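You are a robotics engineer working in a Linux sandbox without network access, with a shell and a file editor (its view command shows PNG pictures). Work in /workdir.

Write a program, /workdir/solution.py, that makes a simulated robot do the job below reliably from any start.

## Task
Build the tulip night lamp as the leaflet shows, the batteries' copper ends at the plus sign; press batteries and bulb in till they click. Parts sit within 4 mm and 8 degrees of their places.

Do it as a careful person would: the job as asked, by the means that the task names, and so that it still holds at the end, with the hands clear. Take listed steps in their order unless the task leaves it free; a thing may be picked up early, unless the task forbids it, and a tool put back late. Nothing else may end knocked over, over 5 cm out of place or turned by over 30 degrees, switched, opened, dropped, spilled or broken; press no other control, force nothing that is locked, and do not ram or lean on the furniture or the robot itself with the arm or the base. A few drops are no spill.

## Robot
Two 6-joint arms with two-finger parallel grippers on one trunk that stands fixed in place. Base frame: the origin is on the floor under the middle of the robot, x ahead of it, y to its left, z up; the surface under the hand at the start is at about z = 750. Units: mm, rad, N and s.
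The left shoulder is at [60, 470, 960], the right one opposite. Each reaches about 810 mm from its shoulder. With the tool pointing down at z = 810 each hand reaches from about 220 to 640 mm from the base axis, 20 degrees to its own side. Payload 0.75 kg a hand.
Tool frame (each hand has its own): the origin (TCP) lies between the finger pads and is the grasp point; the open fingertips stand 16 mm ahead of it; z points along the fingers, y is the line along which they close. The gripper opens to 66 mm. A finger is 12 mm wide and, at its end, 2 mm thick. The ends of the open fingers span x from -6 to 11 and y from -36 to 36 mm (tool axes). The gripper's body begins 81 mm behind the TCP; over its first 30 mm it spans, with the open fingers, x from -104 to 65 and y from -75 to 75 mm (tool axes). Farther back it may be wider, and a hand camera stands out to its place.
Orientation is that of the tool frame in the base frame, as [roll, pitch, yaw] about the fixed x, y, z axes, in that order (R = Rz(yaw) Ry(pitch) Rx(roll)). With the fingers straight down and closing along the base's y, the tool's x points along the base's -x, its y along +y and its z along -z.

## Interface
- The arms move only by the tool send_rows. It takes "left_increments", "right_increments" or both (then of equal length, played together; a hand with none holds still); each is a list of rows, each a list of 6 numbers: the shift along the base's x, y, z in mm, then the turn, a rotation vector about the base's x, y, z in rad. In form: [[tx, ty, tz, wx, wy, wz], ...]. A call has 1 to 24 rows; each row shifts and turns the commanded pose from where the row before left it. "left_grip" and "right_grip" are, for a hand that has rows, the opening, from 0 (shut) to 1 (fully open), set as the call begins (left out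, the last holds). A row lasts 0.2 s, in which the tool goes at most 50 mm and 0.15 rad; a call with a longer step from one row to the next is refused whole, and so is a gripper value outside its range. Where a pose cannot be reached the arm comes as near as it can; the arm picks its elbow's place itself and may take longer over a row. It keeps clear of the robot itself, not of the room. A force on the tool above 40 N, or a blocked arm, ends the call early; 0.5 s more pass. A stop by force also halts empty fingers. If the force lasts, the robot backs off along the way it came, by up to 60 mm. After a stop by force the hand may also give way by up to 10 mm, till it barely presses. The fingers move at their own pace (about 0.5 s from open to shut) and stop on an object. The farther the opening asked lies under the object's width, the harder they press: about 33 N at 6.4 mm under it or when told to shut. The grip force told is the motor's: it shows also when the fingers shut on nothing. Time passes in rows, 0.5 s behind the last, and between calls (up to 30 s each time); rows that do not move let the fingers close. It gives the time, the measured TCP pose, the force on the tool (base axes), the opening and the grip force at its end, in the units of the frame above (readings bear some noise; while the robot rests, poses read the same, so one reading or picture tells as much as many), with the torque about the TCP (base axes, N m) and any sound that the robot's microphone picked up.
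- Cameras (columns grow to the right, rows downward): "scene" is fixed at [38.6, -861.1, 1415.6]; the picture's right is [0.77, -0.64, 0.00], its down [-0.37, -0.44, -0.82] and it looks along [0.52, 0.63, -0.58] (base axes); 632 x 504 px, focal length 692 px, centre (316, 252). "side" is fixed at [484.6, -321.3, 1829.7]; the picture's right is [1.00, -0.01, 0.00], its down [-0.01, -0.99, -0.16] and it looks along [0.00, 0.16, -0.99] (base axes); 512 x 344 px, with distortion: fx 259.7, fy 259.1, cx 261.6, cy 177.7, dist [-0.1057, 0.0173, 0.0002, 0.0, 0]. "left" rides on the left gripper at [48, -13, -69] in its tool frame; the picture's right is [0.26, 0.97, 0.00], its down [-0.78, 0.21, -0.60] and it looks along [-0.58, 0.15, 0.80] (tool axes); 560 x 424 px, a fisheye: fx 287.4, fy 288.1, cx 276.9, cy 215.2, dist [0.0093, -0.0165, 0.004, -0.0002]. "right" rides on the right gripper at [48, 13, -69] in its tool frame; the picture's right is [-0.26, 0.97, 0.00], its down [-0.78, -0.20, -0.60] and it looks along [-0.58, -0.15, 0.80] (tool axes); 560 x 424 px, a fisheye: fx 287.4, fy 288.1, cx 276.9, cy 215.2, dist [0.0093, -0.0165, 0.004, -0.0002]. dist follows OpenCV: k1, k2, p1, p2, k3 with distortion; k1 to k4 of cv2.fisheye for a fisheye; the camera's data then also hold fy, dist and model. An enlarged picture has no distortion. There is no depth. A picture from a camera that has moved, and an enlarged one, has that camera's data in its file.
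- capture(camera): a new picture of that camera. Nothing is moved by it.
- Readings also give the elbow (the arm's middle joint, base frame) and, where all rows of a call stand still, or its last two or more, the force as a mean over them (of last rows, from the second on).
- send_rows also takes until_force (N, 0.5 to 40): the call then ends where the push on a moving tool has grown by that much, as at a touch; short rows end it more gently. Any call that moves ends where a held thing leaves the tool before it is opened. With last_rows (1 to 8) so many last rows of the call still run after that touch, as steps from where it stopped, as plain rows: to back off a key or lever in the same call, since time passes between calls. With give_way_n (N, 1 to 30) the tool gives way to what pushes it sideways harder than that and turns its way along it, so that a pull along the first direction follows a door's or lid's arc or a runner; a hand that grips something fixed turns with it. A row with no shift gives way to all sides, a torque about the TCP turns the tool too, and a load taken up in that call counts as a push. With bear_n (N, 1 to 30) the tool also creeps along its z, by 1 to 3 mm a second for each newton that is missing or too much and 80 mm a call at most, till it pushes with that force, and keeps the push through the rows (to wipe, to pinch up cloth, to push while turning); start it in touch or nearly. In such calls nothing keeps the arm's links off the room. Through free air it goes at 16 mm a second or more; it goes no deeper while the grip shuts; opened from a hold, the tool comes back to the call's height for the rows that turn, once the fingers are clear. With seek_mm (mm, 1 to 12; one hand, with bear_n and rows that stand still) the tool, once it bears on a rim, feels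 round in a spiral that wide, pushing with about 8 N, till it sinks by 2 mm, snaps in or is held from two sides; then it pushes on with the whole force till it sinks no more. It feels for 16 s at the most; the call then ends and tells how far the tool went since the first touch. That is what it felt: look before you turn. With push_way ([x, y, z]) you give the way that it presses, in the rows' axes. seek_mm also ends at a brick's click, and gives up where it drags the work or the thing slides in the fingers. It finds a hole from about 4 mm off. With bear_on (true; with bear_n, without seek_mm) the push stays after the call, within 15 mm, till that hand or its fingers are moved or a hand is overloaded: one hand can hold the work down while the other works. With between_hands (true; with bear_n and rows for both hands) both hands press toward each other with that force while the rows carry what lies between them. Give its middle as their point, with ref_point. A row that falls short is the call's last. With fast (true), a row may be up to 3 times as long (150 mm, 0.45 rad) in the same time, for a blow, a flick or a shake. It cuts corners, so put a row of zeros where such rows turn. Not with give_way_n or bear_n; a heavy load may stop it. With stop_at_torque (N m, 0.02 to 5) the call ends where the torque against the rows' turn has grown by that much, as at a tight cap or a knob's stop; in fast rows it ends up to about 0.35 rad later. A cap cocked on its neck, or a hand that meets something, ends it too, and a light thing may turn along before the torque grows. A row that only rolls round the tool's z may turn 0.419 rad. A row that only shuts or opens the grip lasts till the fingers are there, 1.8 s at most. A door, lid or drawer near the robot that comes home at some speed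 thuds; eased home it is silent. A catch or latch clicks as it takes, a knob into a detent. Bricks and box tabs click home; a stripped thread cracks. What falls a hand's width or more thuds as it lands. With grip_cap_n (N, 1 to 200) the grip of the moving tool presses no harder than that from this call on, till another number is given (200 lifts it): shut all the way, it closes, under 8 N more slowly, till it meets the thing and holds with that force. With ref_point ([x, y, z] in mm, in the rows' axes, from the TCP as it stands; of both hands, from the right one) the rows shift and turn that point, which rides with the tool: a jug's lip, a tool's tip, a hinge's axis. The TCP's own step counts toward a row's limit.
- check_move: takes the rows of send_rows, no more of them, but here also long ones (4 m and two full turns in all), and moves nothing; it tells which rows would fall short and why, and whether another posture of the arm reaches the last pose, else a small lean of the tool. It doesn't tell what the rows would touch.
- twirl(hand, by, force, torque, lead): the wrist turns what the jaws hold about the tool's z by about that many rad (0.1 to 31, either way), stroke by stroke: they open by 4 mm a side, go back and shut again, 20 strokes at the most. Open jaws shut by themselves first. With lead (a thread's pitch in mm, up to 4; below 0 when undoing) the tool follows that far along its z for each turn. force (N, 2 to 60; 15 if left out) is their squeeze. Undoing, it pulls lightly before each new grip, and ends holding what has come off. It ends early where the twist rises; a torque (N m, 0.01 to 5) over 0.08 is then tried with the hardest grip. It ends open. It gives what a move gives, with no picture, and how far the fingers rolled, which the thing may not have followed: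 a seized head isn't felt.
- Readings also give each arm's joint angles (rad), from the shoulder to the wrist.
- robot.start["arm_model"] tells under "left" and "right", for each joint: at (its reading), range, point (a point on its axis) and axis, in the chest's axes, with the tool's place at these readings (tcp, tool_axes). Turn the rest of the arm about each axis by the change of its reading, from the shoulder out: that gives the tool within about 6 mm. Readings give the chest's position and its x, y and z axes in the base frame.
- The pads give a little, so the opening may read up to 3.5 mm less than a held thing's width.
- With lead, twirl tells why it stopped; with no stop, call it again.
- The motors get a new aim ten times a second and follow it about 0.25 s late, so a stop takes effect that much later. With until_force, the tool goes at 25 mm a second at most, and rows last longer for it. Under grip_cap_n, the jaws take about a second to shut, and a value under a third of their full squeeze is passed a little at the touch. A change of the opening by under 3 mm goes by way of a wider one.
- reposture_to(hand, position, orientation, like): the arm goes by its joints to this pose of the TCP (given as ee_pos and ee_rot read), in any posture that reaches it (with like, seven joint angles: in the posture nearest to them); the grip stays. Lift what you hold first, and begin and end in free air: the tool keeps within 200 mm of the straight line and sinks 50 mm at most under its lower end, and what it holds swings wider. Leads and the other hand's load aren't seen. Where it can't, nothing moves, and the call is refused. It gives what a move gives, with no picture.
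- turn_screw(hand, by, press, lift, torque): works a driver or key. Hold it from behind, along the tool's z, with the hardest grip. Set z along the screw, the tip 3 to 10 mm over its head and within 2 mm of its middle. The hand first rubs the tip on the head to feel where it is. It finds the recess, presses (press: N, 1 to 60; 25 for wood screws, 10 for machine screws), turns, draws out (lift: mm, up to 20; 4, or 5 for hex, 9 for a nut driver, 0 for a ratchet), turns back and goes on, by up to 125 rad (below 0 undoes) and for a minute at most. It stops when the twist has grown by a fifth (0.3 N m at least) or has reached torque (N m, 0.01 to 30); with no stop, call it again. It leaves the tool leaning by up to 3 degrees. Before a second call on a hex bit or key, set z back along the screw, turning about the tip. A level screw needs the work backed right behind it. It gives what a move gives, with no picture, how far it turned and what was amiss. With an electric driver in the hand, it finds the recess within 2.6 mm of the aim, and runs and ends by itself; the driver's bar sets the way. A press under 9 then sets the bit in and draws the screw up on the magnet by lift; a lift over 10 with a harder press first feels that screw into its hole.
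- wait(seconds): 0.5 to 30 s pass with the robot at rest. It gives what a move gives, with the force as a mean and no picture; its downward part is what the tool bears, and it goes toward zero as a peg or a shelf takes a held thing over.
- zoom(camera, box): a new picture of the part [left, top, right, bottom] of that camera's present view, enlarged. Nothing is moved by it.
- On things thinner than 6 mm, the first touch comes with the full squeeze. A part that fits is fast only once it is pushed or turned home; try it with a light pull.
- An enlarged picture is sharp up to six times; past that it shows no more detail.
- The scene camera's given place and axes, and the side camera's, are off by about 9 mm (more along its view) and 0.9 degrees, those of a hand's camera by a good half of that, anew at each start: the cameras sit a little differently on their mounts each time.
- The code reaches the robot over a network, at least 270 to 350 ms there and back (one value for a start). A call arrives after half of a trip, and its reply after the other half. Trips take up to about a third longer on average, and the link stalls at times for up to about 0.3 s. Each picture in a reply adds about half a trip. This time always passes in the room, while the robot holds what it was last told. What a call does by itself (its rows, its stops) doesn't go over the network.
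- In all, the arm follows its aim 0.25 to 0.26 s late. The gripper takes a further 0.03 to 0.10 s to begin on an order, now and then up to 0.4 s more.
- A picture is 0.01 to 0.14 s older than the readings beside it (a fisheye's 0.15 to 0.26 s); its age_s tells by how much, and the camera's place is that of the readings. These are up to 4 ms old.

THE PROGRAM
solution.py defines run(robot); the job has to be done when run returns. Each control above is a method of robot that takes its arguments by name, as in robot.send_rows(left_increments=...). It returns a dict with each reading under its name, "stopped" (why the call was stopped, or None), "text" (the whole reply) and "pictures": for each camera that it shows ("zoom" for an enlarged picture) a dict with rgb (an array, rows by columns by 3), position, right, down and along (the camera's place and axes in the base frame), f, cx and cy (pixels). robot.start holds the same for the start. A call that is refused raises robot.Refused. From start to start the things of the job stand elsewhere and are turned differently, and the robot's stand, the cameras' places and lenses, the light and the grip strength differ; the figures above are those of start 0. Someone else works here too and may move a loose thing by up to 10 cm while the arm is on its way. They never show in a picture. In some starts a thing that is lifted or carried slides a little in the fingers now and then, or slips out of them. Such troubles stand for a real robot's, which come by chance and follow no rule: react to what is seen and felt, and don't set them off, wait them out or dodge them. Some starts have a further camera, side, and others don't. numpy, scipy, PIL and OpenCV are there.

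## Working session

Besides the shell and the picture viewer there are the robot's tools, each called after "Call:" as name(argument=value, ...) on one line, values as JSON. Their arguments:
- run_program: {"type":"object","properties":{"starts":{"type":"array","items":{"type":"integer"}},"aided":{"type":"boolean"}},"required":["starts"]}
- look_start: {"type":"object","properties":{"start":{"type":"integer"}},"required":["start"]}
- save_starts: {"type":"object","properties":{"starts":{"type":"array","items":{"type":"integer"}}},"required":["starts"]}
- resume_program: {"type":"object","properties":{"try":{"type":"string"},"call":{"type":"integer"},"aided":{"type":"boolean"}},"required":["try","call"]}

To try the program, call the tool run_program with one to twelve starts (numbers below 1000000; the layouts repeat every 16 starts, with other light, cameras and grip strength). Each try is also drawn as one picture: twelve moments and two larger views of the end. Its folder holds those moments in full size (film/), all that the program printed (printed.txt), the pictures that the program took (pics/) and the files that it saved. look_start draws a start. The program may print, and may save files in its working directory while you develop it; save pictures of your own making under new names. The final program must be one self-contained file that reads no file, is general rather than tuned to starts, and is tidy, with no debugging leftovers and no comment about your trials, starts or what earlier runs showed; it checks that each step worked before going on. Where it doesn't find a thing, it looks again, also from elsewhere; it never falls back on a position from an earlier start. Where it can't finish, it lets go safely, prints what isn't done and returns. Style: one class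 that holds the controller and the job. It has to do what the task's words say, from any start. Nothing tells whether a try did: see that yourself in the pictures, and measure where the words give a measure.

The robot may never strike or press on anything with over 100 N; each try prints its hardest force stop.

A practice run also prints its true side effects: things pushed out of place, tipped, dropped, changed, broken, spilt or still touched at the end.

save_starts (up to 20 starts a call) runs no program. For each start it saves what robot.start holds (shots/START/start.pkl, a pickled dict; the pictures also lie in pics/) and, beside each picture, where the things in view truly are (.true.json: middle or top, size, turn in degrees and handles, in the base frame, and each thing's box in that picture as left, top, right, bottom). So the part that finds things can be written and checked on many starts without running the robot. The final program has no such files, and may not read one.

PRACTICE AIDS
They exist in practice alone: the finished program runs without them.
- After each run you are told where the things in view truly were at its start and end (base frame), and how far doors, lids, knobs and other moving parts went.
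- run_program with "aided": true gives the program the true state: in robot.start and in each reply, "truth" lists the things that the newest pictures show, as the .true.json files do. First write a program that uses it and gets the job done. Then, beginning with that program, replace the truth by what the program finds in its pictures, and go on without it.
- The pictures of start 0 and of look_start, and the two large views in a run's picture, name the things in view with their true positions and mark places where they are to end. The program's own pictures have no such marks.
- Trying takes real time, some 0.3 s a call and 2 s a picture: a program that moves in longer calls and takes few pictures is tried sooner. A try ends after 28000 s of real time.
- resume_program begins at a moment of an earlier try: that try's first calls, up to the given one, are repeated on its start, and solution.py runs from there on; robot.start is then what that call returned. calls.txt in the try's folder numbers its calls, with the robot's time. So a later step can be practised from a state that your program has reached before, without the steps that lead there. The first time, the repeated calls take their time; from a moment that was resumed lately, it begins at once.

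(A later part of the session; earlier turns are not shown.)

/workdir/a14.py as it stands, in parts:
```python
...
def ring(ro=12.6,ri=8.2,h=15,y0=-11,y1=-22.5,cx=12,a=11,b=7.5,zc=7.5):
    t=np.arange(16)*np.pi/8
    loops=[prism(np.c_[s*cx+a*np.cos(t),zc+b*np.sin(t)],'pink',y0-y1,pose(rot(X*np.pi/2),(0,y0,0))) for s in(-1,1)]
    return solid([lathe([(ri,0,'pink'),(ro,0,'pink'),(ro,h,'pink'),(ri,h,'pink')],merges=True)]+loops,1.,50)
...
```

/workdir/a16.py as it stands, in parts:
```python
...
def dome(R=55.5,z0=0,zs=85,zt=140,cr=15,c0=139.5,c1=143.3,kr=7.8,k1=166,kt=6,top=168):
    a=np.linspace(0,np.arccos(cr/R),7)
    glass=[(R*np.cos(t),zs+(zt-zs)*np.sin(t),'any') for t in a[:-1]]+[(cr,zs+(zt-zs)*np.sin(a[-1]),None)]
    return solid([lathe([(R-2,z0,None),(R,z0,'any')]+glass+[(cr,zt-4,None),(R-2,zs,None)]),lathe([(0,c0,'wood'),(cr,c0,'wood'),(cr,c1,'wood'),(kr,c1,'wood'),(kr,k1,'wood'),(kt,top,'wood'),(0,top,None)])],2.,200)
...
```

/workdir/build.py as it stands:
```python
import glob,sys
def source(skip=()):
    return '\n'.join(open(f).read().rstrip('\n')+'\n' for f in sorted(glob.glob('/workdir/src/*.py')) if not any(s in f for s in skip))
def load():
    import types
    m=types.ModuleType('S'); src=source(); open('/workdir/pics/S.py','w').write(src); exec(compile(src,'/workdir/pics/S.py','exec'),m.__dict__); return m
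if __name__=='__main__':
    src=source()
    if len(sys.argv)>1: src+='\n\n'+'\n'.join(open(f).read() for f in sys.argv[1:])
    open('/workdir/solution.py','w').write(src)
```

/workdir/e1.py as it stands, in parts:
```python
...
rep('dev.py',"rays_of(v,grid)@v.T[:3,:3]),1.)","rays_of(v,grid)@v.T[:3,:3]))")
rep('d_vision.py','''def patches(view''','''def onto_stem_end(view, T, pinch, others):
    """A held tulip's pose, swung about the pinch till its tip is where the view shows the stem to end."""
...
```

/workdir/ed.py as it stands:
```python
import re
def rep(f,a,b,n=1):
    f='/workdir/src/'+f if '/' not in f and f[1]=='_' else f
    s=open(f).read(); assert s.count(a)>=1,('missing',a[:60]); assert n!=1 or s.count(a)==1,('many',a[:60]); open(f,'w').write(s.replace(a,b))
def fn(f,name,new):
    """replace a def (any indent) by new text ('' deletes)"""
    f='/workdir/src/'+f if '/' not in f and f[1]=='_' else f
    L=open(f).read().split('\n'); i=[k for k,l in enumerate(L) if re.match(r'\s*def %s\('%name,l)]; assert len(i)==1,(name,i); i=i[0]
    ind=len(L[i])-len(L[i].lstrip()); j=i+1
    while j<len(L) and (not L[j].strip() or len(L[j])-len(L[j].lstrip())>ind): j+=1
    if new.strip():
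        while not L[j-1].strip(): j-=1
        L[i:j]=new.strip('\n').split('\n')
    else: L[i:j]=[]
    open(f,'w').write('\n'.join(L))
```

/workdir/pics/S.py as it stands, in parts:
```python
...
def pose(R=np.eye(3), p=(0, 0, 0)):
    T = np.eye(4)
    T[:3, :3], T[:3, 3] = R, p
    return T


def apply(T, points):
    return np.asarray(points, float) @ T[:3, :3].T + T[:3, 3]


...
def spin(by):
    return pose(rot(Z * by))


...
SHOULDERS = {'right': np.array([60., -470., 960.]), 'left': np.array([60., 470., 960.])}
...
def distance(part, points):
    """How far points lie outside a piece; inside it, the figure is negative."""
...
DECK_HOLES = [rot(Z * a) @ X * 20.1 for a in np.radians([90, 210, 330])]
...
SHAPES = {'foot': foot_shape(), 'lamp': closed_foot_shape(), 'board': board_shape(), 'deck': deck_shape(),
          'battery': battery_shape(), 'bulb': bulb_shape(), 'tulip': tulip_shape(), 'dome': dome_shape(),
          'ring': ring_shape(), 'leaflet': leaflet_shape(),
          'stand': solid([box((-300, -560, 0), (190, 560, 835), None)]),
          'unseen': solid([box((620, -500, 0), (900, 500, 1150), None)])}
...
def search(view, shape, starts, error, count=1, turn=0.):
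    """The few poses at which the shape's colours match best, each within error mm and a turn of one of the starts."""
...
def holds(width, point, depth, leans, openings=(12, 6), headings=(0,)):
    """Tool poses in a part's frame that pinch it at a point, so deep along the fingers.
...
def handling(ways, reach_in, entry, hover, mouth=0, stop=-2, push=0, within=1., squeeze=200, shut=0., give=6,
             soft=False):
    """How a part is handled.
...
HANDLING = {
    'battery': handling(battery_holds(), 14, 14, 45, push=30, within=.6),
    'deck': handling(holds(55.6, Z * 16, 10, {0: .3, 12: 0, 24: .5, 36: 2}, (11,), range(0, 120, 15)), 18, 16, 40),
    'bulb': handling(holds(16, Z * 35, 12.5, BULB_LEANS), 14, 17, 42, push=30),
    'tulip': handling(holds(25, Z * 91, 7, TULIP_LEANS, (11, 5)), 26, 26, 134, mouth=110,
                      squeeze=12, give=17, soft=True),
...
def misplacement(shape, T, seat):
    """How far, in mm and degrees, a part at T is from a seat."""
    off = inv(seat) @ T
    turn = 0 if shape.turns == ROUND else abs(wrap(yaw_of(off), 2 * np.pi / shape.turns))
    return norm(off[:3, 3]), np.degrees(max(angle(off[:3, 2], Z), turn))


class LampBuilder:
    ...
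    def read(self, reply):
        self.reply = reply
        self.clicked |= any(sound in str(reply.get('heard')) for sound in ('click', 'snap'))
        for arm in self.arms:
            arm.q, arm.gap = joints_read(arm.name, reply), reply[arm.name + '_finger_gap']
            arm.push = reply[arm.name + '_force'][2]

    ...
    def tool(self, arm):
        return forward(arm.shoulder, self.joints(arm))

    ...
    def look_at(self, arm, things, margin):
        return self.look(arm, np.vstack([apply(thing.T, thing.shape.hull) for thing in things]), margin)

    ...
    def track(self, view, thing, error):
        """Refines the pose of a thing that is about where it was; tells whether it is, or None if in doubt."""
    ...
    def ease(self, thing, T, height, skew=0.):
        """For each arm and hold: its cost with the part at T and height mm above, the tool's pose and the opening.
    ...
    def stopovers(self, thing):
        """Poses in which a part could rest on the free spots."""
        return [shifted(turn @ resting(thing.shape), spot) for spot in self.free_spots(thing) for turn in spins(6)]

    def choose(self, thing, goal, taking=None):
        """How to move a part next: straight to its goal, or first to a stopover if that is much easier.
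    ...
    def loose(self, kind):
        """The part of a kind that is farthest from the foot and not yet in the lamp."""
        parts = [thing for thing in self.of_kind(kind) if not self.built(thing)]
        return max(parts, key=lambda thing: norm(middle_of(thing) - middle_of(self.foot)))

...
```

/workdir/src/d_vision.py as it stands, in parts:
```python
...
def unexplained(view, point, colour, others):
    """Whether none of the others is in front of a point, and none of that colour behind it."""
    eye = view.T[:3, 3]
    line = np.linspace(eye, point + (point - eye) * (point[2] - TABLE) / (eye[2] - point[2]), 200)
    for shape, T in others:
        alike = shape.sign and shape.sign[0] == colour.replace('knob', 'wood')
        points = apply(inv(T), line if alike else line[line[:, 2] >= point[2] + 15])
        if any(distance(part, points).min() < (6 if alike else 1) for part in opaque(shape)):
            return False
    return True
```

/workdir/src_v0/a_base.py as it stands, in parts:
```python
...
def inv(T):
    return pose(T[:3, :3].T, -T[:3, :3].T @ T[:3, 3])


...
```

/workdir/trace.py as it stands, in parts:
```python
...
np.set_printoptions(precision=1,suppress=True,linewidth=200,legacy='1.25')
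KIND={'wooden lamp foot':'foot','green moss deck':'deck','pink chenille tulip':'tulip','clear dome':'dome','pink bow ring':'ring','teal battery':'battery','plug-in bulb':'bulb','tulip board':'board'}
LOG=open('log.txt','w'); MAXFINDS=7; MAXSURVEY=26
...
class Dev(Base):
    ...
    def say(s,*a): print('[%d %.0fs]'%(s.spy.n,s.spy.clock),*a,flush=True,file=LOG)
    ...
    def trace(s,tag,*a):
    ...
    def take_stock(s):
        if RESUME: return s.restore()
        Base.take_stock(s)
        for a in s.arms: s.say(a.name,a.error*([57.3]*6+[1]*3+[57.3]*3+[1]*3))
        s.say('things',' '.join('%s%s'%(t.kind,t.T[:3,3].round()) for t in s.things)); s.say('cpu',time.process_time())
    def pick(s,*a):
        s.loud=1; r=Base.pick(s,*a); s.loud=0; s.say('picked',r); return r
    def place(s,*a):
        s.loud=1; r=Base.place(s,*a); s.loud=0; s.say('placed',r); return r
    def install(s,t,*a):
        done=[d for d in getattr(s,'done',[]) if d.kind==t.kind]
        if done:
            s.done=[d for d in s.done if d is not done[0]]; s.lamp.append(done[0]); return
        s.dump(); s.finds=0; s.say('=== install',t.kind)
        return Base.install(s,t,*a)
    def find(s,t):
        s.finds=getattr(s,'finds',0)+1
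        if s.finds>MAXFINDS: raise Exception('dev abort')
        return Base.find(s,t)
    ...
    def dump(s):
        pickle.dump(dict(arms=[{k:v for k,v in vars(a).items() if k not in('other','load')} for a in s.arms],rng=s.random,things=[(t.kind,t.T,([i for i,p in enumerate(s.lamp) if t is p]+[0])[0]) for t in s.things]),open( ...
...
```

```bash
cd /workdir && python3 - <<'E'
from ed import *
rep('d_vision.py',"distance(part, points).min() < (6 if alike else 1)","distance(part, points).min(initial=9) < (6 if alike else 1)")
E
cat > x_ring.py <<'E'
def variant(name):
    width,point,headings,gap={'A':(26,(0,2.5,8),(90,270),24),'B':(26,(0,2.5,8),(90,270),22.5),'C':(44,(0,-17.5,8),(90,270),40.5),'D':(35,(0,-4.5,8),(0,180),32),'E':(44,(0,-17.5,8),(90,270),38.5)}[name]
    ways=[hold for tilt, depth, cost in ((0, 9, 0), (15, 10.5, .2), (30, 12.5, 2)) for hold in holds(width, np.array(point), depth, {-tilt: 1.5 * cost, tilt: cost},(13,7), headings=headings)]
    return handling(ways,16,28,52,stop=1,within=.7,squeeze=10,shut=gap/width,give=9,soft=True)
def build(s):
    s.take_stock(); dome,ring=s.loose('dome'),s.loose('ring'); s.dump()
    lamp=s.lamp; foot=s.foot; s.find(dome)
    if dome.T[2,2]>.995: dome.T=pose(p=dome.T[:3,3])
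    k=int(abs(s.arms[0].q[0])*1000)%5; names='ABCDE'[k:]+'ABCDE'[:k]
    s.find_lamp=lambda busy:None
    for name in names:
        HANDLING['ring']=variant(name); s.say('#### variant',name); s.finds=0; s.surveys=0; ring.failures=[]; s.lamp=[dome]
        try:
            for k in range(3):
                ring.seat=dome.T@pose(p=Z*143); s.find(ring)
                plan=min((s.choose(ring,dome.T@spin(a)@pose(p=Z*143)) for a in (0,1.57,3.14,4.71)),key=lambda p:p.cost); s.trace('plan',ring,plan)
                if plan.cost>25: break
                if s.pick(ring,plan) and s.place(ring,plan,dome if plan.final else None) and plan.final:
                    view=s.look_at(plan.arm,[ring,dome],8); s.track(view,dome,3); goal=dome.T@inv(dome.T)@plan.goal; seen=s.track(view,ring,4)
                    s.say('checked',seen,np.array(misplacement(ring.shape,ring.T,plan.goal)),[(t['centre'],t['yaw'],t['tilt']) for t in s.spy.truth if 'ring' in t['name'] or 'clear dome' in t['name']])
                    s.find(ring); s.say('-- off')
                    here=s.ease(ring,ring.T,40); best=None
                    for via in s.stopovers(ring):
                        a,b=min(zip(here,s.ease(ring,via,50)),key=lambda p:p[0].cost+p[1].cost+p[0].hold.cost)
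                        p=Record(arm=a.arm,hold=a.hold,gap=a.gap,cost=a.cost+b.cost+a.hold.cost,final=False,grasp=inv(ring.T)@a.tool,goal=b.tool@inv(a.hold.T))
                        best=p if best is None or p.cost<best.cost else best
                    s.trace('plan',ring,best)
                    if s.pick(ring,best): s.place(ring,best,None)
                    break
        except Exception: traceback.print_exc(file=LOG)
    s.lamp=lamp; del s.find_lamp; s.surveys=0
    deck=s.loose('deck'); s.install(deck, s.foot, pose(p=Z * 30))
    s.foot.kind, s.foot.shape = 'lamp', SHAPES['lamp']
    s.install(s.loose('bulb'), deck, pose(p=Z * 10))
    for hole in sorted(DECK_HOLES, key=lambda hole: -norm(apply(deck.T, hole) - SHOULDERS['right'])):
        s.install(s.loose('tulip'), deck, pose(p=hole + Z * 6))
Dev.build=build
E
python3 build.py trace.py x_ring.py && python3 -c "import solution" && rm -f log.txt
```

```text
(no output)
```

Call:
run_program(starts=[49,50,51,52,53,54,55,57,59,60,61,63], aided=true)

```text
start 49: the program ran to its end; ended at 1871 s after 842 calls; force stops 3, the hardest at 47 N; side effects: none; picture: runs/024_start49/film.png
truly, at the start (base frame, mm): wooden lamp foot middle [492.0, -62.0, 771.0], turned 180.0 degrees; green moss deck middle [331.0, -147.0, 770.0], turned -23.0 degrees; pink chenille tulip middle [378.0, 215.0, 810.0], turned -90.0 degrees; pink chenille tulip middle [378.0, 140.0, 810.0], turned -90.0 degrees; pink chenille tulip middle [378.0, 65.0, 810.0], turned -90.0 degrees; clear dome middle [395.0, -330.0, 842.0], turned 0.0 degrees; pink bow ring middle [330.0, -39.0, 757.0], turned -3.0 degrees; teal battery middle [255.0, 229.0, 765.0], turned -150.0 degrees; teal battery middle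 [228.0, 53.0, 757.0], turned 73.0 degrees; plug-in bulb middle [392.0, 315.0, 757.0], turned -56.0 degrees; tulip board middle [335.0, 140.0, 764.0], turned -90.0 degrees; dome board middle [315.0, -268.0, 754.0], turned -89.0 degrees; night lamp leaflet middle [710.0, 15.0, 926.0], turned -90.0 degrees; green floral tape roll middle [510.0, 395.0, 756.0], turned -90.0 degrees
truly, at the end (base frame, mm): wooden lamp foot middle [492.0, -62.0, 771.0], turned 180.0 degrees; green moss deck middle [492.0, -61.0, 792.0], turned -59.0 degrees; pink chenille tulip middle [506.0, -52.0, 839.0], turned -155.0 degrees; pink chenille tulip middle [471.0, -49.0, 839.0], turned -150.0 degrees; pink chenille tulip middle [494.0, -84.0, 839.0], turned -86.0 degrees; clear dome middle [419.0, -318.0, 840.0], turned -7.0 degrees; pink bow ring middle [318.0, -290.0, 773.0], turned 45.0 degrees; teal battery middle [255.0, 229.0, 765.0], turned -150.0 degrees; teal battery middle [228.0, 53.0, 757.0], turned 73.0 degrees; plug-in bulb middle [492.0, -61.0, 814.0], turned 14.0 degrees; dome board middle [317.0, -264.0, 754.0], turned -89.0 degrees; spare glue stick middle [475.0, 520.0, 753.0], turned -86.0 degrees; green floral tape roll middle [510.0, 395.0, 756.0], turned -90.0 degrees; pliers middle [548.0, 498.0, 758.0], turned -80.0 degrees; tulip board middle [335.0, 140.0, 764.0], turned -90.0 degrees
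truly, parts that move: glue gun switch turns from -12 (shut) to 12 (open) degrees: 12 at the start, 12 to 12 on the way, 12 at the end; glue gun trigger turns from 0 (shut) to 22 (open) degrees: -0 at the start, -0 to -0 on the way, -0 at the end

start 50: the program ran to its end; ended at 1535 s after 674 calls; force stops 0; side effects: none; picture: runs/024_start50/film.png
truly, at the start (base frame, mm): wooden lamp foot middle [489.0, -175.0, 771.0], turned -88.0 degrees; green moss deck middle [461.0, -371.0, 770.0], turned -113.0 degrees; pink chenille tulip middle [462.0, 117.0, 810.0], turned -87.0 degrees; pink chenille tulip middle [466.0, 42.0, 810.0], turned -87.0 degrees; pink chenille tulip middle [469.0, -33.0, 810.0], turned -87.0 degrees; clear dome middle [451.0, -523.0, 842.0], turned 63.0 degrees; pink bow ring middle [356.0, -162.0, 757.0], turned 1.0 degrees; teal battery middle [411.0, 173.0, 762.0], turned -102.0 degrees; teal battery middle [412.0, 242.0, 757.0], turned -13.0 degrees; plug-in bulb middle [589.0, -319.0, 757.0], turned 134.0 degrees; tulip board middle [423.0, 40.0, 764.0], turned -87.0 degrees; dome board middle [451.0, -432.0, 754.0], turned -97.0 degrees; green floral tape roll middle [610.0, 295.0, 756.0], turned -90.0 degrees; night lamp leaflet middle [727.0, -106.0, 926.0], turned -97.0 degrees
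truly, at the end (base frame, mm): wooden lamp foot middle [489.0, -175.0, 771.0], turned -88.0 degrees; green moss deck middle [489.0, -173.0, 792.0], turned -89.0 degrees; pink chenille tulip middle [511.0, -172.0, 839.0], turned -90.0 degrees; pink chenille tulip middle [474.0, -156.0, 839.0], turned -125.0 degrees; pink chenille tulip middle [477.0, -193.0, 839.0], turned -80.0 degrees; clear dome middle [450.0, -523.0, 842.0], turned 63.0 degrees; pink bow ring middle [446.0, -522.0, 908.0], turned -107.0 degrees; teal battery middle [411.0, 172.0, 762.0], turned -102.0 degrees; teal battery middle [412.0, 242.0, 757.0], turned -13.0 degrees; plug-in bulb middle [489.0, -173.0, 814.0], turned 101.0 degrees; dome board middle [451.0, -431.0, 754.0], turned -97.0 degrees; spare glue stick middle [575.0, 420.0, 753.0], turned -86.0 degrees
truly, parts that move: glue gun trigger turns from 0 (shut) to 22 (open) degrees: -0 at the start, -0 to -0 on the way, -0 at the end; glue gun switch turns from -12 (shut) to 12 (open) degrees: 12 at the start, 12 to 12 on the way, 12 at the end

start 51: the program ran to its end; ended at 1894 s after 880 calls; force stops 0; side effects: none; picture: runs/024_start51/film.png
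truly, at the start (base frame, mm): wooden lamp foot middle [314.0, -198.0, 771.0], turned 130.0 degrees; green moss deck middle [379.0, -483.0, 770.0], turned -87.0 degrees; pink chenille tulip middle [365.0, 118.0, 810.0], turned -94.0 degrees; pink chenille tulip middle [360.0, 43.0, 810.0], turned -94.0 degrees; pink chenille tulip middle [355.0, -32.0, 810.0], turned -94.0 degrees; clear dome middle [539.0, -327.0, 834.0], turned -15.0 degrees; pink bow ring middle [504.0, -23.0, 757.0], turned 175.0 degrees; teal battery middle [444.0, -209.0, 757.0], turned 63.0 degrees; teal battery middle [390.0, 197.0, 757.0], turned 118.0 degrees; plug-in bulb middle [297.0, 10.0, 765.0], turned -7.0 degrees; tulip board middle [317.0, 46.0, 764.0], turned -94.0 degrees; green floral tape roll middle [510.0, 295.0, 756.0], turned -90.0 degrees; dome board middle [374.0, -490.0, 754.0], turned -99.0 degrees; night lamp leaflet middle [710.0, -85.0, 926.0], turned -90.0 degrees; spare glue stick middle [475.0, 420.0, 753.0], turned -86.0 degrees
truly, at the end (base frame, mm): wooden lamp foot middle [314.0, -198.0, 771.0], turned 130.0 degrees; green moss deck middle [315.0, -197.0, 792.0], turned 10.0 degrees; pink chenille tulip middle [307.0, -176.0, 839.0], turned -146.0 degrees; pink chenille tulip middle [332.0, -200.0, 839.0], turned -67.0 degrees; pink chenille tulip middle [299.0, -206.0, 839.0], turned -100.0 degrees; clear dome middle [559.0, -312.0, 834.0], turned -17.0 degrees; pink bow ring middle [467.0, -61.0, 757.0], turned -61.0 degrees; teal battery middle [444.0, -209.0, 757.0], turned 63.0 degrees; teal battery middle [390.0, 197.0, 757.0], turned 118.0 degrees; plug-in bulb middle [315.0, -197.0, 814.0], turned -152.0 degrees; dome board middle [374.0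, -490.0, 754.0], turned -99.0 degrees; spare glue stick middle [475.0, 420.0, 753.0], turned -86.0 degrees; pliers middle [548.0, 398.0, 758.0], turned -80.0 degrees; green floral tape roll middle [510.0, 295.0, 756.0], turned -90.0 degrees

start 52: the program ran to its end; ended at 1656 s after 743 calls; force stops 0; side effects: lamp cell on the floor; picture: runs/024_start52/film.png
truly, at the start (base frame, mm): wooden lamp foot middle [292.0, -141.0, 771.0], turned -162.0 degrees; green moss deck middle [282.0, -330.0, 770.0], turned 128.0 degrees; pink chenille tulip middle [356.0, 172.0, 810.0], turned -87.0 degrees; pink chenille tulip middle [360.0, 97.0, 810.0], turned -87.0 degrees; pink chenille tulip middle [364.0, 22.0, 810.0], turned -87.0 degrees; clear dome middle [300.0, -516.0, 842.0], turned -6.0 degrees; pink bow ring middle [480.0, -158.0, 757.0], turned -94.0 degrees; teal battery middle [271.0, 212.0, 765.0], turned 58.0 degrees; teal battery middle [418.0, 81.0, 762.0], turned -11.0 degrees; plug-in bulb middle [286.0, 154.0, 765.0], turned 4.0 degrees; tulip board middle [318.0, 95.0, 764.0], turned -87.0 degrees; dome board middle [317.0, -404.0, 754.0], turned -92.0 degrees; night lamp leaflet middle [741.0, -47.0, 926.0], turned -89.0 degrees
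truly, at the end (base frame, mm): wooden lamp foot middle [292.0, -141.0, 771.0], turned -162.0 degrees; green moss deck middle [293.0, -141.0, 792.0], turned -163.0 degrees; pink chenille tulip middle [305.0, -122.0, 839.0], turned 170.0 degrees; pink chenille tulip middle [275.0, -135.0, 839.0], turned -120.0 degrees; pink chenille tulip middle [295.0, -161.0, 839.0], turned -40.0 degrees; clear dome middle [300.0, -517.0, 842.0], turned -7.0 degrees; pink bow ring middle [296.0, -517.0, 908.0], turned -92.0 degrees; teal battery middle [100.0, 324.0, 7.0], turned -46.0 degrees; teal battery middle [421.0, 80.0, 762.0], turned -9.0 degrees; plug-in bulb middle [293.0, -141.0, 814.0], turned -159.0 degrees; dome board middle [317.0, -404.0, 754.0], turned -92.0 degrees; spare glue stick middle [475.0, 470.0, 753.0], turned -86.0 degrees; green floral tape roll middle [510.0, 345.0, 756.0], turned -90.0 degrees; pliers middle [548.0, 448.0, 758.0], turned -80.0 degrees
truly, parts that move: glue gun switch turns from -12 (shut) to 12 (open) degrees: 12 at the start, 12 to 12 on the way, 12 at the end

start 53: the program ran to its end; ended at 1551 s after 686 calls; force stops 0; side effects: none; picture: runs/024_start53/film.png
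truly, at the start (base frame, mm): wooden lamp foot middle [482.0, -217.0, 771.0], turned 79.0 degrees; green moss deck middle [416.0, -392.0, 770.0], turned 18.0 degrees; pink chenille tulip middle [343.0, 150.0, 810.0], turned -83.0 degrees; pink chenille tulip middle [353.0, 76.0, 810.0], turned -83.0 degrees; pink chenille tulip middle [363.0, 1.0, 810.0], turned -83.0 degrees; clear dome middle [460.0, -567.0, 841.0], turned -18.0 degrees; pink bow ring middle [286.0, -292.0, 757.0], turned -31.0 degrees; teal battery middle [251.0, -169.0, 757.0], turned -81.0 degrees; teal battery middle [412.0, 69.0, 762.0], turned 10.0 degrees; plug-in bulb middle [276.0, 160.0, 765.0], turned 87.0 degrees; tulip board middle [311.0, 70.0, 764.0], turned -83.0 degrees; green floral tape roll middle [510.0, 295.0, 756.0], turned -90.0 degrees; night lamp leaflet middle [721.0, -102.0, 926.0], turned -89.0 degrees; pink pipe cleaner flower middle [608.0, 130.0, 769.0], turned -84.0 degrees
truly, at the end (base frame, mm): wooden lamp foot middle [482.0, -217.0, 771.0], turned 79.0 degrees; green moss deck middle [483.0, -217.0, 792.0], turned 80.0 degrees; pink chenille tulip middle [497.0, -206.0, 839.0], turned -76.0 degrees; pink chenille tulip middle [486.0, -239.0, 839.0], turned -91.0 degrees; pink chenille tulip middle [467.0, -214.0, 839.0], turned -142.0 degrees; clear dome middle [460.0, -567.0, 841.0], turned -18.0 degrees; pink bow ring middle [368.0, -566.0, 773.0], turned 50.0 degrees; teal battery middle [251.0, -169.0, 757.0], turned -81.0 degrees; teal battery middle [412.0, 69.0, 762.0], turned 11.0 degrees; plug-in bulb middle [482.0, -217.0, 814.0], turned 76.0 degrees; dome board middle [357.0, -475.0, 754.0], turned -88.0 degrees; spare glue stick middle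 [475.0, 420.0, 753.0], turned -86.0 degrees; pliers middle [548.0, 398.0, 758.0], turned -80.0 degrees; green floral tape roll middle [510.0, 295.0, 756.0], turned -90.0 degrees
truly, parts that move: glue gun trigger turns from 0 (shut) to 22 (open) degrees: -0 at the start, -0 to -0 on the way, -0 at the end; glue gun switch turns from -12 (shut) to 12 (open) degrees: 12 at the start, 12 to 12 on the way, 12 at the end

start 54: the program ran to its end; ended at 1639 s after 713 calls; force stops 0; side effects: none; picture: runs/024_start54/film.png
truly, at the start (base frame, mm): wooden lamp foot middle [566.0, -191.0, 771.0], turned -90.0 degrees; green moss deck middle [591.0, -358.0, 767.0], turned -29.0 degrees; pink chenille tulip middle [440.0, 96.0, 810.0], turned -86.0 degrees; pink chenille tulip middle [446.0, 22.0, 810.0], turned -86.0 degrees; pink chenille tulip middle [451.0, -53.0, 810.0], turned -86.0 degrees; clear dome middle [397.0, -516.0, 842.0], turned -95.0 degrees; pink bow ring middle [417.0, -152.0, 757.0], turned 142.0 degrees; teal battery middle [582.0, -17.0, 757.0], turned -71.0 degrees; teal battery middle [423.0, 227.0, 757.0], turned -47.0 degrees; plug-in bulb middle [399.0, 13.0, 765.0], turned -12.0 degrees; tulip board middle [403.0, 19.0, 764.0], turned -86.0 degrees; green floral tape roll middle [610.0, 295.0, 756.0], turned -90.0 degrees
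truly, at the end (base frame, mm): wooden lamp foot middle [566.0, -191.0, 771.0], turned -90.0 degrees; green moss deck middle [565.0, -191.0, 792.0], turned 29.0 degrees; pink chenille tulip middle [589.0, -191.0, 839.0], turned -87.0 degrees; pink chenille tulip middle [553.0, -177.0, 839.0], turned -113.0 degrees; pink chenille tulip middle [557.0, -206.0, 839.0], turned -59.0 degrees; clear dome middle [396.0, -515.0, 842.0], turned -96.0 degrees; pink bow ring middle [400.0, -515.0, 908.0], turned 94.0 degrees; teal battery middle [582.0, -17.0, 757.0], turned -71.0 degrees; teal battery middle [423.0, 227.0, 757.0], turned -47.0 degrees; plug-in bulb middle [565.0, -191.0, 814.0], turned 51.0 degrees; dome board middle [465.0, -449.0, 754.0], turned -89.0 degrees; spare glue stick middle [575.0, 420.0, 753.0], turned -86.0 degrees

start 55: the program ran to its end; ended at 1654 s after 734 calls; force stops 0; side effects: none; picture: runs/024_start55/film.png
truly, at the start (base frame, mm): wooden lamp foot middle [495.0, -137.0, 771.0], turned -180.0 degrees; green moss deck middle [327.0, -336.0, 770.0], turned -157.0 degrees; pink chenille tulip middle [340.0, 116.0, 810.0], turned -91.0 degrees; pink chenille tulip middle [339.0, 41.0, 810.0], turned -91.0 degrees; pink chenille tulip middle [338.0, -34.0, 810.0], turned -91.0 degrees; clear dome middle [545.0, -305.0, 834.0], turned 91.0 degrees; pink bow ring middle [344.0, -136.0, 757.0], turned 0.0 degrees; teal battery middle [281.0, -6.0, 765.0], turned -91.0 degrees; teal battery middle [384.0, 307.0, 757.0], turned -145.0 degrees; plug-in bulb middle [355.0, -227.0, 761.0], turned 13.0 degrees; tulip board middle [297.0, 41.0, 764.0], turned -91.0 degrees; dome board middle [334.0, -389.0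, 754.0], turned -96.0 degrees; green floral tape roll middle [510.0, 345.0, 756.0], turned -90.0 degrees; night lamp leaflet middle [722.0, -42.0, 926.0], turned -89.0 degrees
truly, at the end (base frame, mm): wooden lamp foot middle [495.0, -137.0, 771.0], turned -180.0 degrees; green moss deck middle [496.0, -136.0, 792.0], turned -59.0 degrees; pink chenille tulip middle [515.0, -127.0, 839.0], turned -133.0 degrees; pink chenille tulip middle [479.0, -122.0, 839.0], turned -102.0 degrees; pink chenille tulip middle [494.0, -158.0, 839.0], turned -86.0 degrees; clear dome middle [547.0, -305.0, 834.0], turned 90.0 degrees; pink bow ring middle [542.0, -306.0, 900.0], turned -76.0 degrees; teal battery middle [281.0, -6.0, 765.0], turned -91.0 degrees; teal battery middle [384.0, 307.0, 757.0], turned -145.0 degrees; plug-in bulb middle [496.0, -136.0, 814.0], turned 73.0 degrees; dome board middle [334.0, -389.0, 754.0], turned -96.0 degrees; spare glue stick middle [475.0, 470.0, 753.0], turned -86.0 degrees; green floral tape roll middle [510.0, 345.0, 756.0], turned -90.0 degrees; pliers middle [548.0, 448.0, 758.0], turned -80.0 degrees
truly, parts that move: glue gun trigger turns from 0 (shut) to 22 (open) degrees: -0 at the start, -0 to -0 on the way, -0 at the end

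start 57: the program ran to its end; ended at 1733 s after 759 calls; force stops 0; side effects: none; picture: runs/024_start57/film.png
truly, at the start (base frame, mm): wooden lamp foot middle [295.0, -169.0, 771.0], turned -87.0 degrees; green moss deck middle [452.0, -253.0, 769.0], turned 168.0 degrees; pink chenille tulip middle [370.0, 171.0, 810.0], turned -91.0 degrees; pink chenille tulip middle [369.0, 96.0, 810.0], turned -91.0 degrees; pink chenille tulip middle [368.0, 21.0, 810.0], turned -91.0 degrees; clear dome middle [383.0, -495.0, 842.0], turned -122.0 degrees; pink bow ring middle [421.0, -58.0, 757.0], turned 166.0 degrees; teal battery middle [266.0, 207.0, 765.0], turned 31.0 degrees; teal battery middle [254.0, -50.0, 757.0], turned 38.0 degrees; plug-in bulb middle [467.0, 1.0, 757.0], turned 75.0 degrees; tulip board middle [326.0, 96.0, 764.0], turned -91.0 degrees; dome board middle [354.0, -409.0, 754.0], turned -89.0 degrees; green floral tape roll middle [510.0, 345.0, 756.0], turned -90.0 degrees; night lamp leaflet middle [698.0, -47.0, 926.0], turned -92.0 degrees
truly, at the end (base frame, mm): wooden lamp foot middle [295.0, -168.0, 771.0], turned -87.0 degrees; green moss deck middle [296.0, -167.0, 792.0], turned 154.0 degrees; pink chenille tulip middle [315.0, -170.0, 839.0], turned -176.0 degrees; pink chenille tulip middle [289.0, -150.0, 839.0], turned -145.0 degrees; pink chenille tulip middle [289.0, -185.0, 839.0], turned -91.0 degrees; clear dome middle [384.0, -490.0, 842.0], turned -114.0 degrees; pink bow ring middle [389.0, -489.0, 908.0], turned 93.0 degrees; teal battery middle [266.0, 207.0, 765.0], turned 31.0 degrees; teal battery middle [254.0, -50.0, 757.0], turned 38.0 degrees; plug-in bulb middle [296.0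, -168.0, 814.0], turned -165.0 degrees; dome board middle [354.0, -409.0, 754.0], turned -89.0 degrees; spare glue stick middle [475.0, 470.0, 753.0], turned -86.0 degrees; green floral tape roll middle [510.0, 345.0, 756.0], turned -90.0 degrees; pliers middle [548.0, 448.0, 758.0], turned -80.0 degrees
truly, parts that move: glue gun trigger turns from 0 (shut) to 22 (open) degrees: -0 at the start, -0 to -0 on the way, -0 at the end; glue gun switch turns from -12 (shut) to 12 (open) degrees: 12 at the start, 12 to 12 on the way, 12 at the end

start 59: the program ran to its end; ended at 1778 s after 765 calls; force stops 1, the hardest at 42 N; side effects: stem wire was pushed out of place; picture: runs/024_start59/film.png
truly, at the start (base frame, mm): wooden lamp foot middle [332.0, -251.0, 771.0], turned -3.0 degrees; green moss deck middle [321.0, -408.0, 770.0], turned 105.0 degrees; pink chenille tulip middle [377.0, 48.0, 810.0], turned -88.0 degrees; pink chenille tulip middle [379.0, -27.0, 810.0], turned -88.0 degrees; pink chenille tulip middle [382.0, -102.0, 810.0], turned -88.0 degrees; clear dome middle [426.0, -650.0, 842.0], turned -88.0 degrees; pink bow ring middle [452.0, -308.0, 757.0], turned -95.0 degrees; teal battery middle [513.0, -89.0, 757.0], turned 59.0 degrees; teal battery middle [464.0, -219.0, 757.0], turned -159.0 degrees; plug-in bulb middle [480.0, -156.0, 757.0], turned 36.0 degrees; tulip board middle [337.0, -28.0, 764.0], turned -88.0 degrees; dome board middle [375.0, -544.0, 754.0], turned -98.0 degrees; green floral tape roll middle [510.0, 245.0, 756.0], turned -90.0 degrees; night lamp leaflet middle [686.0, -160.0, 926.0], turned -87.0 degrees; pink pipe cleaner flower middle [608.0, 80.0, 769.0], turned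 -84.0 degrees; tan rubber band middle [601.0, -651.0, 751.0]
truly, at the end (base frame, mm): wooden lamp foot middle [332.0, -251.0, 771.0], turned -3.0 degrees; green moss deck middle [333.0, -250.0, 792.0], turned 117.0 degrees; pink chenille tulip middle [311.0, -257.0, 839.0], turned -154.0 degrees; pink chenille tulip middle [334.0, -234.0, 839.0], turned -74.0 degrees; pink chenille tulip middle [351.0, -264.0, 839.0], turned -44.0 degrees; clear dome middle [397.0, -614.0, 842.0], turned -59.0 degrees; pink bow ring middle [321.0, -6.0, 765.0], turned 180.0 degrees; teal battery middle [513.0, -89.0, 757.0], turned 59.0 degrees; teal battery middle [464.0, -219.0, 757.0], turned -159.0 degrees; plug-in bulb middle [333.0, -249.0, 814.0], turned 33.0 degrees; dome board middle [374.0, -543.0, 754.0], turned -98.0 degrees; spare glue stick middle [475.0, 370.0, 753.0], turned -86.0 degrees; pliers middle [548.0, 348.0, 758.0], turned -80.0 degrees; green floral tape roll middle [510.0, 245.0, 756.0], turned -90.0 degrees
truly, parts that move: glue gun trigger turns from 0 (shut) to 22 (open) degrees: -0 at the start, -0 to -0 on the way, -0 at the end; glue gun switch turns from -12 (shut) to 12 (open) degrees: 12 at the start, 12 to 12 on the way, 12 at the end

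start 60: the program ran to its end; ended at 1802 s after 744 calls; force stops 2, the hardest at 66 N; side effects: none; picture: runs/024_start60/film.png
truly, at the start (base frame, mm): wooden lamp foot middle [478.0, -242.0, 771.0], turned -43.0 degrees; green moss deck middle [439.0, -491.0, 770.0], turned -1.0 degrees; pink chenille tulip middle [347.0, 82.0, 810.0], turned -80.0 degrees; pink chenille tulip middle [361.0, 9.0, 810.0], turned -80.0 degrees; pink chenille tulip middle [374.0, -65.0, 810.0], turned -80.0 degrees; clear dome middle [286.0, -589.0, 842.0], turned 75.0 degrees; pink bow ring middle [335.0, -176.0, 757.0], turned 162.0 degrees; teal battery middle [307.0, -61.0, 765.0], turned -164.0 degrees; teal battery middle [290.0, -343.0, 757.0], turned -134.0 degrees; plug-in bulb middle [333.0, -243.0, 757.0], turned 68.0 degrees; tulip board middle [319.0, 1.0, 764.0], turned -80.0 degrees; green floral tape roll middle [510.0, 245.0, 756.0], turned -90.0 degrees; night lamp leaflet middle [725.0, -144.0, 926.0], turned -88.0 degrees; pink pipe cleaner flower middle [608.0, 80.0, 769.0], turned -84.0 degrees; dome board middle [355.0, -546.0, 754.0], turned -94.0 degrees; spare glue stick middle [475.0, 370.0, 753.0], turned -86.0 degrees
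truly, at the end (base frame, mm): wooden lamp foot middle [478.0, -242.0, 771.0], turned -43.0 degrees; green moss deck middle [479.0, -242.0, 792.0], turned 75.0 degrees; pink chenille tulip middle [496.0, -225.0, 839.0], turned -110.0 degrees; pink chenille tulip middle [480.0, -260.0, 839.0], turned -108.0 degrees; pink chenille tulip middle [462.0, -237.0, 839.0], turned -157.0 degrees; clear dome middle [293.0, -586.0, 842.0], turned 75.0 degrees; pink bow ring middle [196.0, -578.0, 757.0], turned 79.0 degrees; teal battery middle [307.0, -61.0, 765.0], turned -164.0 degrees; teal battery middle [290.0, -343.0, 757.0], turned -134.0 degrees; plug-in bulb middle [479.0, -242.0, 814.0], turned -165.0 degrees; dome board middle [361.0, -542.0, 754.0], turned -94.0 degrees; spare glue stick middle [475.0, 370.0, 753.0], turned -86.0 degrees; pliers middle [548.0, 348.0, 758.0], turned -80.0 degrees; green floral tape roll middle [510.0, 245.0, 756.0], turned -90.0 degrees

start 61: the program ran to its end; ended at 2076 s after 906 calls; force stops 0; side effects: none; picture: runs/024_start61/film.png
truly, at the start (base frame, mm): wooden lamp foot middle [438.0, -123.0, 771.0], turned -96.0 degrees; green moss deck middle [330.0, -308.0, 770.0], turned 140.0 degrees; pink chenille tulip middle [342.0, 237.0, 810.0], turned -87.0 degrees; pink chenille tulip middle [346.0, 162.0, 810.0], turned -87.0 degrees; pink chenille tulip middle [350.0, 87.0, 810.0], turned -87.0 degrees; clear dome middle [514.0, -314.0, 839.0], turned 177.0 degrees; pink bow ring middle [254.0, -22.0, 757.0], turned 13.0 degrees; teal battery middle [356.0, -15.0, 757.0], turned -37.0 degrees; teal battery middle [286.0, 211.0, 765.0], turned -163.0 degrees; plug-in bulb middle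 [397.0, 122.0, 761.0], turned -49.0 degrees; tulip board middle [303.0, 160.0, 764.0], turned -87.0 degrees; green floral tape roll middle [510.0, 395.0, 756.0], turned -90.0 degrees; spare glue stick middle [475.0, 520.0, 753.0], turned -86.0 degrees; pliers middle [548.0, 498.0, 758.0], turned -80.0 degrees; pink pipe cleaner flower middle [608.0, 230.0, 769.0], turned -84.0 degrees; yellow pipe cleaner flower middle [603.0, 331.0, 769.0], turned -86.0 degrees
truly, at the end (base frame, mm): wooden lamp foot middle [438.0, -122.0, 771.0], turned -96.0 degrees; green moss deck middle [439.0, -122.0, 792.0], turned 143.0 degrees; pink chenille tulip middle [456.0, -121.0, 839.0], turned -13.0 degrees; pink chenille tulip middle [427.0, -105.0, 839.0], turned -172.0 degrees; pink chenille tulip middle [424.0, -140.0, 839.0], turned -92.0 degrees; clear dome middle [516.0, -314.0, 838.0], turned 177.0 degrees; pink bow ring middle [444.0, -215.0, 766.0], turned 94.0 degrees; teal battery middle [356.0, -15.0, 757.0], turned -37.0 degrees; teal battery middle [287.0, 211.0, 765.0], turned -163.0 degrees; plug-in bulb middle [439.0, -122.0, 814.0], turned 58.0 degrees; dome board middle [386.0, -399.0, 754.0], turned -93.0 degrees; spare glue stick middle [475.0, 520.0, 753.0], turned -86.0 degrees; green floral tape roll middle [510.0, 395.0, 756.0], turned -90.0 degrees; pliers middle [548.0, 498.0, 758.0], turned -80.0 degrees; tulip board middle [303.0, 160.0, 764.0], turned -87.0 degrees
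truly, parts that move: glue gun switch turns from -12 (shut) to 12 (open) degrees: 12 at the start, 12 to 12 on the way, 12 at the end

start 63: the program ran to its end; ended at 1890 s after 845 calls; force stops 0; side effects: lamp bow on the floor; picture: runs/024_start63/film.png
truly, at the start (base frame, mm): wooden lamp foot middle [344.0, -154.0, 771.0], turned 89.0 degrees; green moss deck middle [403.0, -367.0, 770.0], turned -83.0 degrees; pink chenille tulip middle [428.0, 165.0, 810.0], turned -90.0 degrees; pink chenille tulip middle [428.0, 90.0, 810.0], turned -90.0 degrees; pink chenille tulip middle [428.0, 15.0, 810.0], turned -90.0 degrees; clear dome middle [373.0, -506.0, 842.0], turned 87.0 degrees; pink bow ring middle [519.0, -102.0, 757.0], turned -39.0 degrees; teal battery middle [522.0, 60.0, 757.0], turned 67.0 degrees; teal battery middle [445.0, 246.0, 757.0], turned -138.0 degrees; plug-in bulb middle [416.0, 251.0, 757.0], turned -67.0 degrees; tulip board middle [385.0, 90.0, 764.0], turned -90.0 degrees; dome board middle [413.0, -445.0, 754.0], turned -83.0 degrees
truly, at the end (base frame, mm): wooden lamp foot middle [344.0, -154.0, 771.0], turned 89.0 degrees; green moss deck middle [345.0, -154.0, 792.0], turned -31.0 degrees; pink chenille tulip middle [353.0, -132.0, 839.0], turned -153.0 degrees; pink chenille tulip middle [357.0, -167.0, 839.0], turned -66.0 degrees; pink chenille tulip middle [327.0, -152.0, 839.0], turned -133.0 degrees; clear dome middle [372.0, -505.0, 842.0], turned 87.0 degrees; pink bow ring middle [187.0, -499.0, 7.0], turned -85.0 degrees; teal battery middle [522.0, 60.0, 757.0], turned 67.0 degrees; teal battery middle [439.0, 252.0, 757.0], turned -139.0 degrees; plug-in bulb middle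 [345.0, -154.0, 814.0], turned -29.0 degrees; dome board middle [413.0, -445.0, 754.0], turned -83.0 degrees; spare glue stick middle [525.0, 470.0, 753.0], turned -86.0 degrees; green floral tape roll middle [560.0, 345.0, 756.0], turned -90.0 degrees; pliers middle [598.0, 448.0, 758.0], turned -80.0 degrees
truly, parts that move: glue gun trigger turns from 0 (shut) to 22 (open) degrees: -0 at the start, -0 to -0 on the way, -0 at the end
```

```bash
cd /workdir && cat > r1.py <<'E'
import glob,re,sys,collections
out=collections.defaultdict(list)
for f in sorted(glob.glob('runs/%s*/log.txt'%sys.argv[1])):
    txt=open(f).read().split('=== install')[0]
    for seg in txt.split('#### variant ')[1:]:
        name=seg[0]; o=[]; L=seg.split('\n'); last=None
        for i,l in enumerate(L):
            if ' plan ' in l: o.append('|%s%s%s'%(re.search(r'\] (right|left) cost',l)[1][0],re.search(r'lean (\S+)',l)[1],'' if 'final' in l else '*'))
            elif ' mv ' in l: last=l
            elif 'picked' in l: o.append('P'+('(%s %s)'%tuple(last.split()[-2:]) if 'True' in l else '-'))
            elif 'seated' in l: o.append('s%.0f/%.0f'%tuple(map(float,l.split()[4:6])))
            elif 'placed False' in l: o.append('X')
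            elif 'lost' in l and 'ring [' in l: o.append('LOST')
            elif 'left the tool' in l: o.append('!')
            elif 'passed its limit' in l: o.append('F!')
            elif 'slid' in l: o.append('slid')
            elif 'checked' in l: o.append('OK'+re.search(r'checked \S+ (\[.*?\])',l)[1].replace(' ','/').replace('//','/'))
            elif '-- off' in l: o.append('off:')
            elif l.startswith(('Exception','Runtime','Value','Index')): o.append(l[:20])
        out[name].append(f[14:16]+' '+' '.join(o))
for k in sorted(out): print('==',k); print('\n'.join(out[k]))
E
python3 r1.py 024 | cut -c1-210
```

```text
== A
49 Exception: dev abort
50 |r-0 P- |r-0 ! P(24.2 g1.5) s1/2 OK[1.4/0.5] off: |r-0* slid LOST P-
51 |r30 ! P(23.9 g2.2) slid s21/9 ! LOST X |r-15 ! P(24.2 g2.1) X |r15 ! ! ! LOST P-
52 |r-0 ! P(23.8 g2.2) s2/2 OK[1./1.5] off: |r15* LOST P-
53 |r-0 ! slid LOST P- |r-15 ! LOST P- |r-0 ! slid P(24.2 g0.0) LOST X
54 Exception: dev abort
55 |r-0 ! P(24.0 g1.8) ! LOST s9/1 X Exception: dev abort
57 |r-0 ! P(24.7 g1.8) s3/0 OK[1.2/1.5] off: |r-0* P-
59 |l-15* ! P(23.8 g2.1) s2/1 |r15 ! P(24.7 g2.0) X |r15 ! P(24.8 g2.0) X
60 |r-0 slid P(24.6 g2.8) ! LOST s24/1 X |r-0
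61 |r-0 P(24.5 g2.5) ! LOST s22/0 X Exception: dev abort
63 Exception: dev abort
== B
49 Exception: dev abort
50 Exception: dev abort
51 |r15 ! ! ! LOST P- |r-15 ! P(22.6 g4.2) ! LOST X |r15 ! ! ! LOST P-
52 Exception: dev abort
53 |r-0 P(22.7 g3.9) ! LOST s18/0 X Exception: dev abort
54 Exception: dev abort
55 Exception: dev abort
57 |r-0 P- |r15 LOST P- Exception: dev abort
59 |r15 ! slid LOST P- |r-0 ! ! ! LOST P- |r-15 ! P-
60 RuntimeError: the ri
61 Exception: dev abort
63 |r15 P(23.4 g3.1) ! LOST s4/1 X Exception: dev abort
== C
49 Exception: dev abort
50 Exception: dev abort
51 |r15 ! P(40.7 g1.9) X |r15 ! P(40.2 g2.3) ! LOST X |r-15 ! ! P(40.6 g1.5) X
52 Exception: dev abort
53 Exception: dev abort
54 |r15 ! P(40.8 g0.9) s1/1 OK[1.2/0.8] off: |r-0* ! ! slid LOST P-
55 Exception: dev abort
57 Exception: dev abort
59 |r15 ! P(40.8 g1.0) X |r-15 ! ! LOST P- |r15 ! LOST P-
60 RuntimeError: the ri
61 |r-0 ! P(40.9 g1.4) slid s11/40 X |r-0 ! LOST P- |r15 ! P(40.7 g1.9) s60/1 slid slid slid s12/7 X
63 Exception: dev abort
== D
49 Exception: dev abort
50 Exception: dev abort
51 |r15 ! P(31.7 g2.0) X |r15 P(32.1 g1.9) X |r15 ! slid P(31.9 g1.6) X
52 Exception: dev abort
53 Exception: dev abort
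54 Exception: dev abort
55 Exception: dev abort
57 Exception: dev abort
59 |r30 ! slid P(32.0 g1.6) X |r15 P(32.2 g1.2) X |r-0 ! P(32.2 g1.5) X
60 F! F! RuntimeError: the ri
61 |r-0 ! P(32.3 g2.0) X |r-15 ! LOST P- |r15 ! slid P(31.9 g1.4) slid s49/0 slid X
63 Exception: dev abort
== E
49 |r-0 ! P(39.1 g2.2) slid s17/24 slid slid s11/42 F! F! F! X Exception: dev abort
50 Exception: dev abort
51 |r15 ! P(38.9 g3.2) ! LOST X |r-0 ! P(38.9 g3.1) X |r15 ! ! LOST P-
52 Exception: dev abort
53 |r-0 P- |r-15 P- |r-0 P-
54 Exception: dev abort
55 Exception: dev abort
57 Exception: dev abort
59 |r-0 ! P(38.1 g2.5) slid s23/48 slid s16/49 F! X |r-0
60 |r15 P(39.0 g2.3) slid s26/37 slid slid s16/4 LOST X |r-0 P- Exception: dev abort
61 |r-0 ! ! LOST P- |r-0 ! ! LOST P- |r15 ! P(38.5 g2.8) X
63 Exception: dev abort
```

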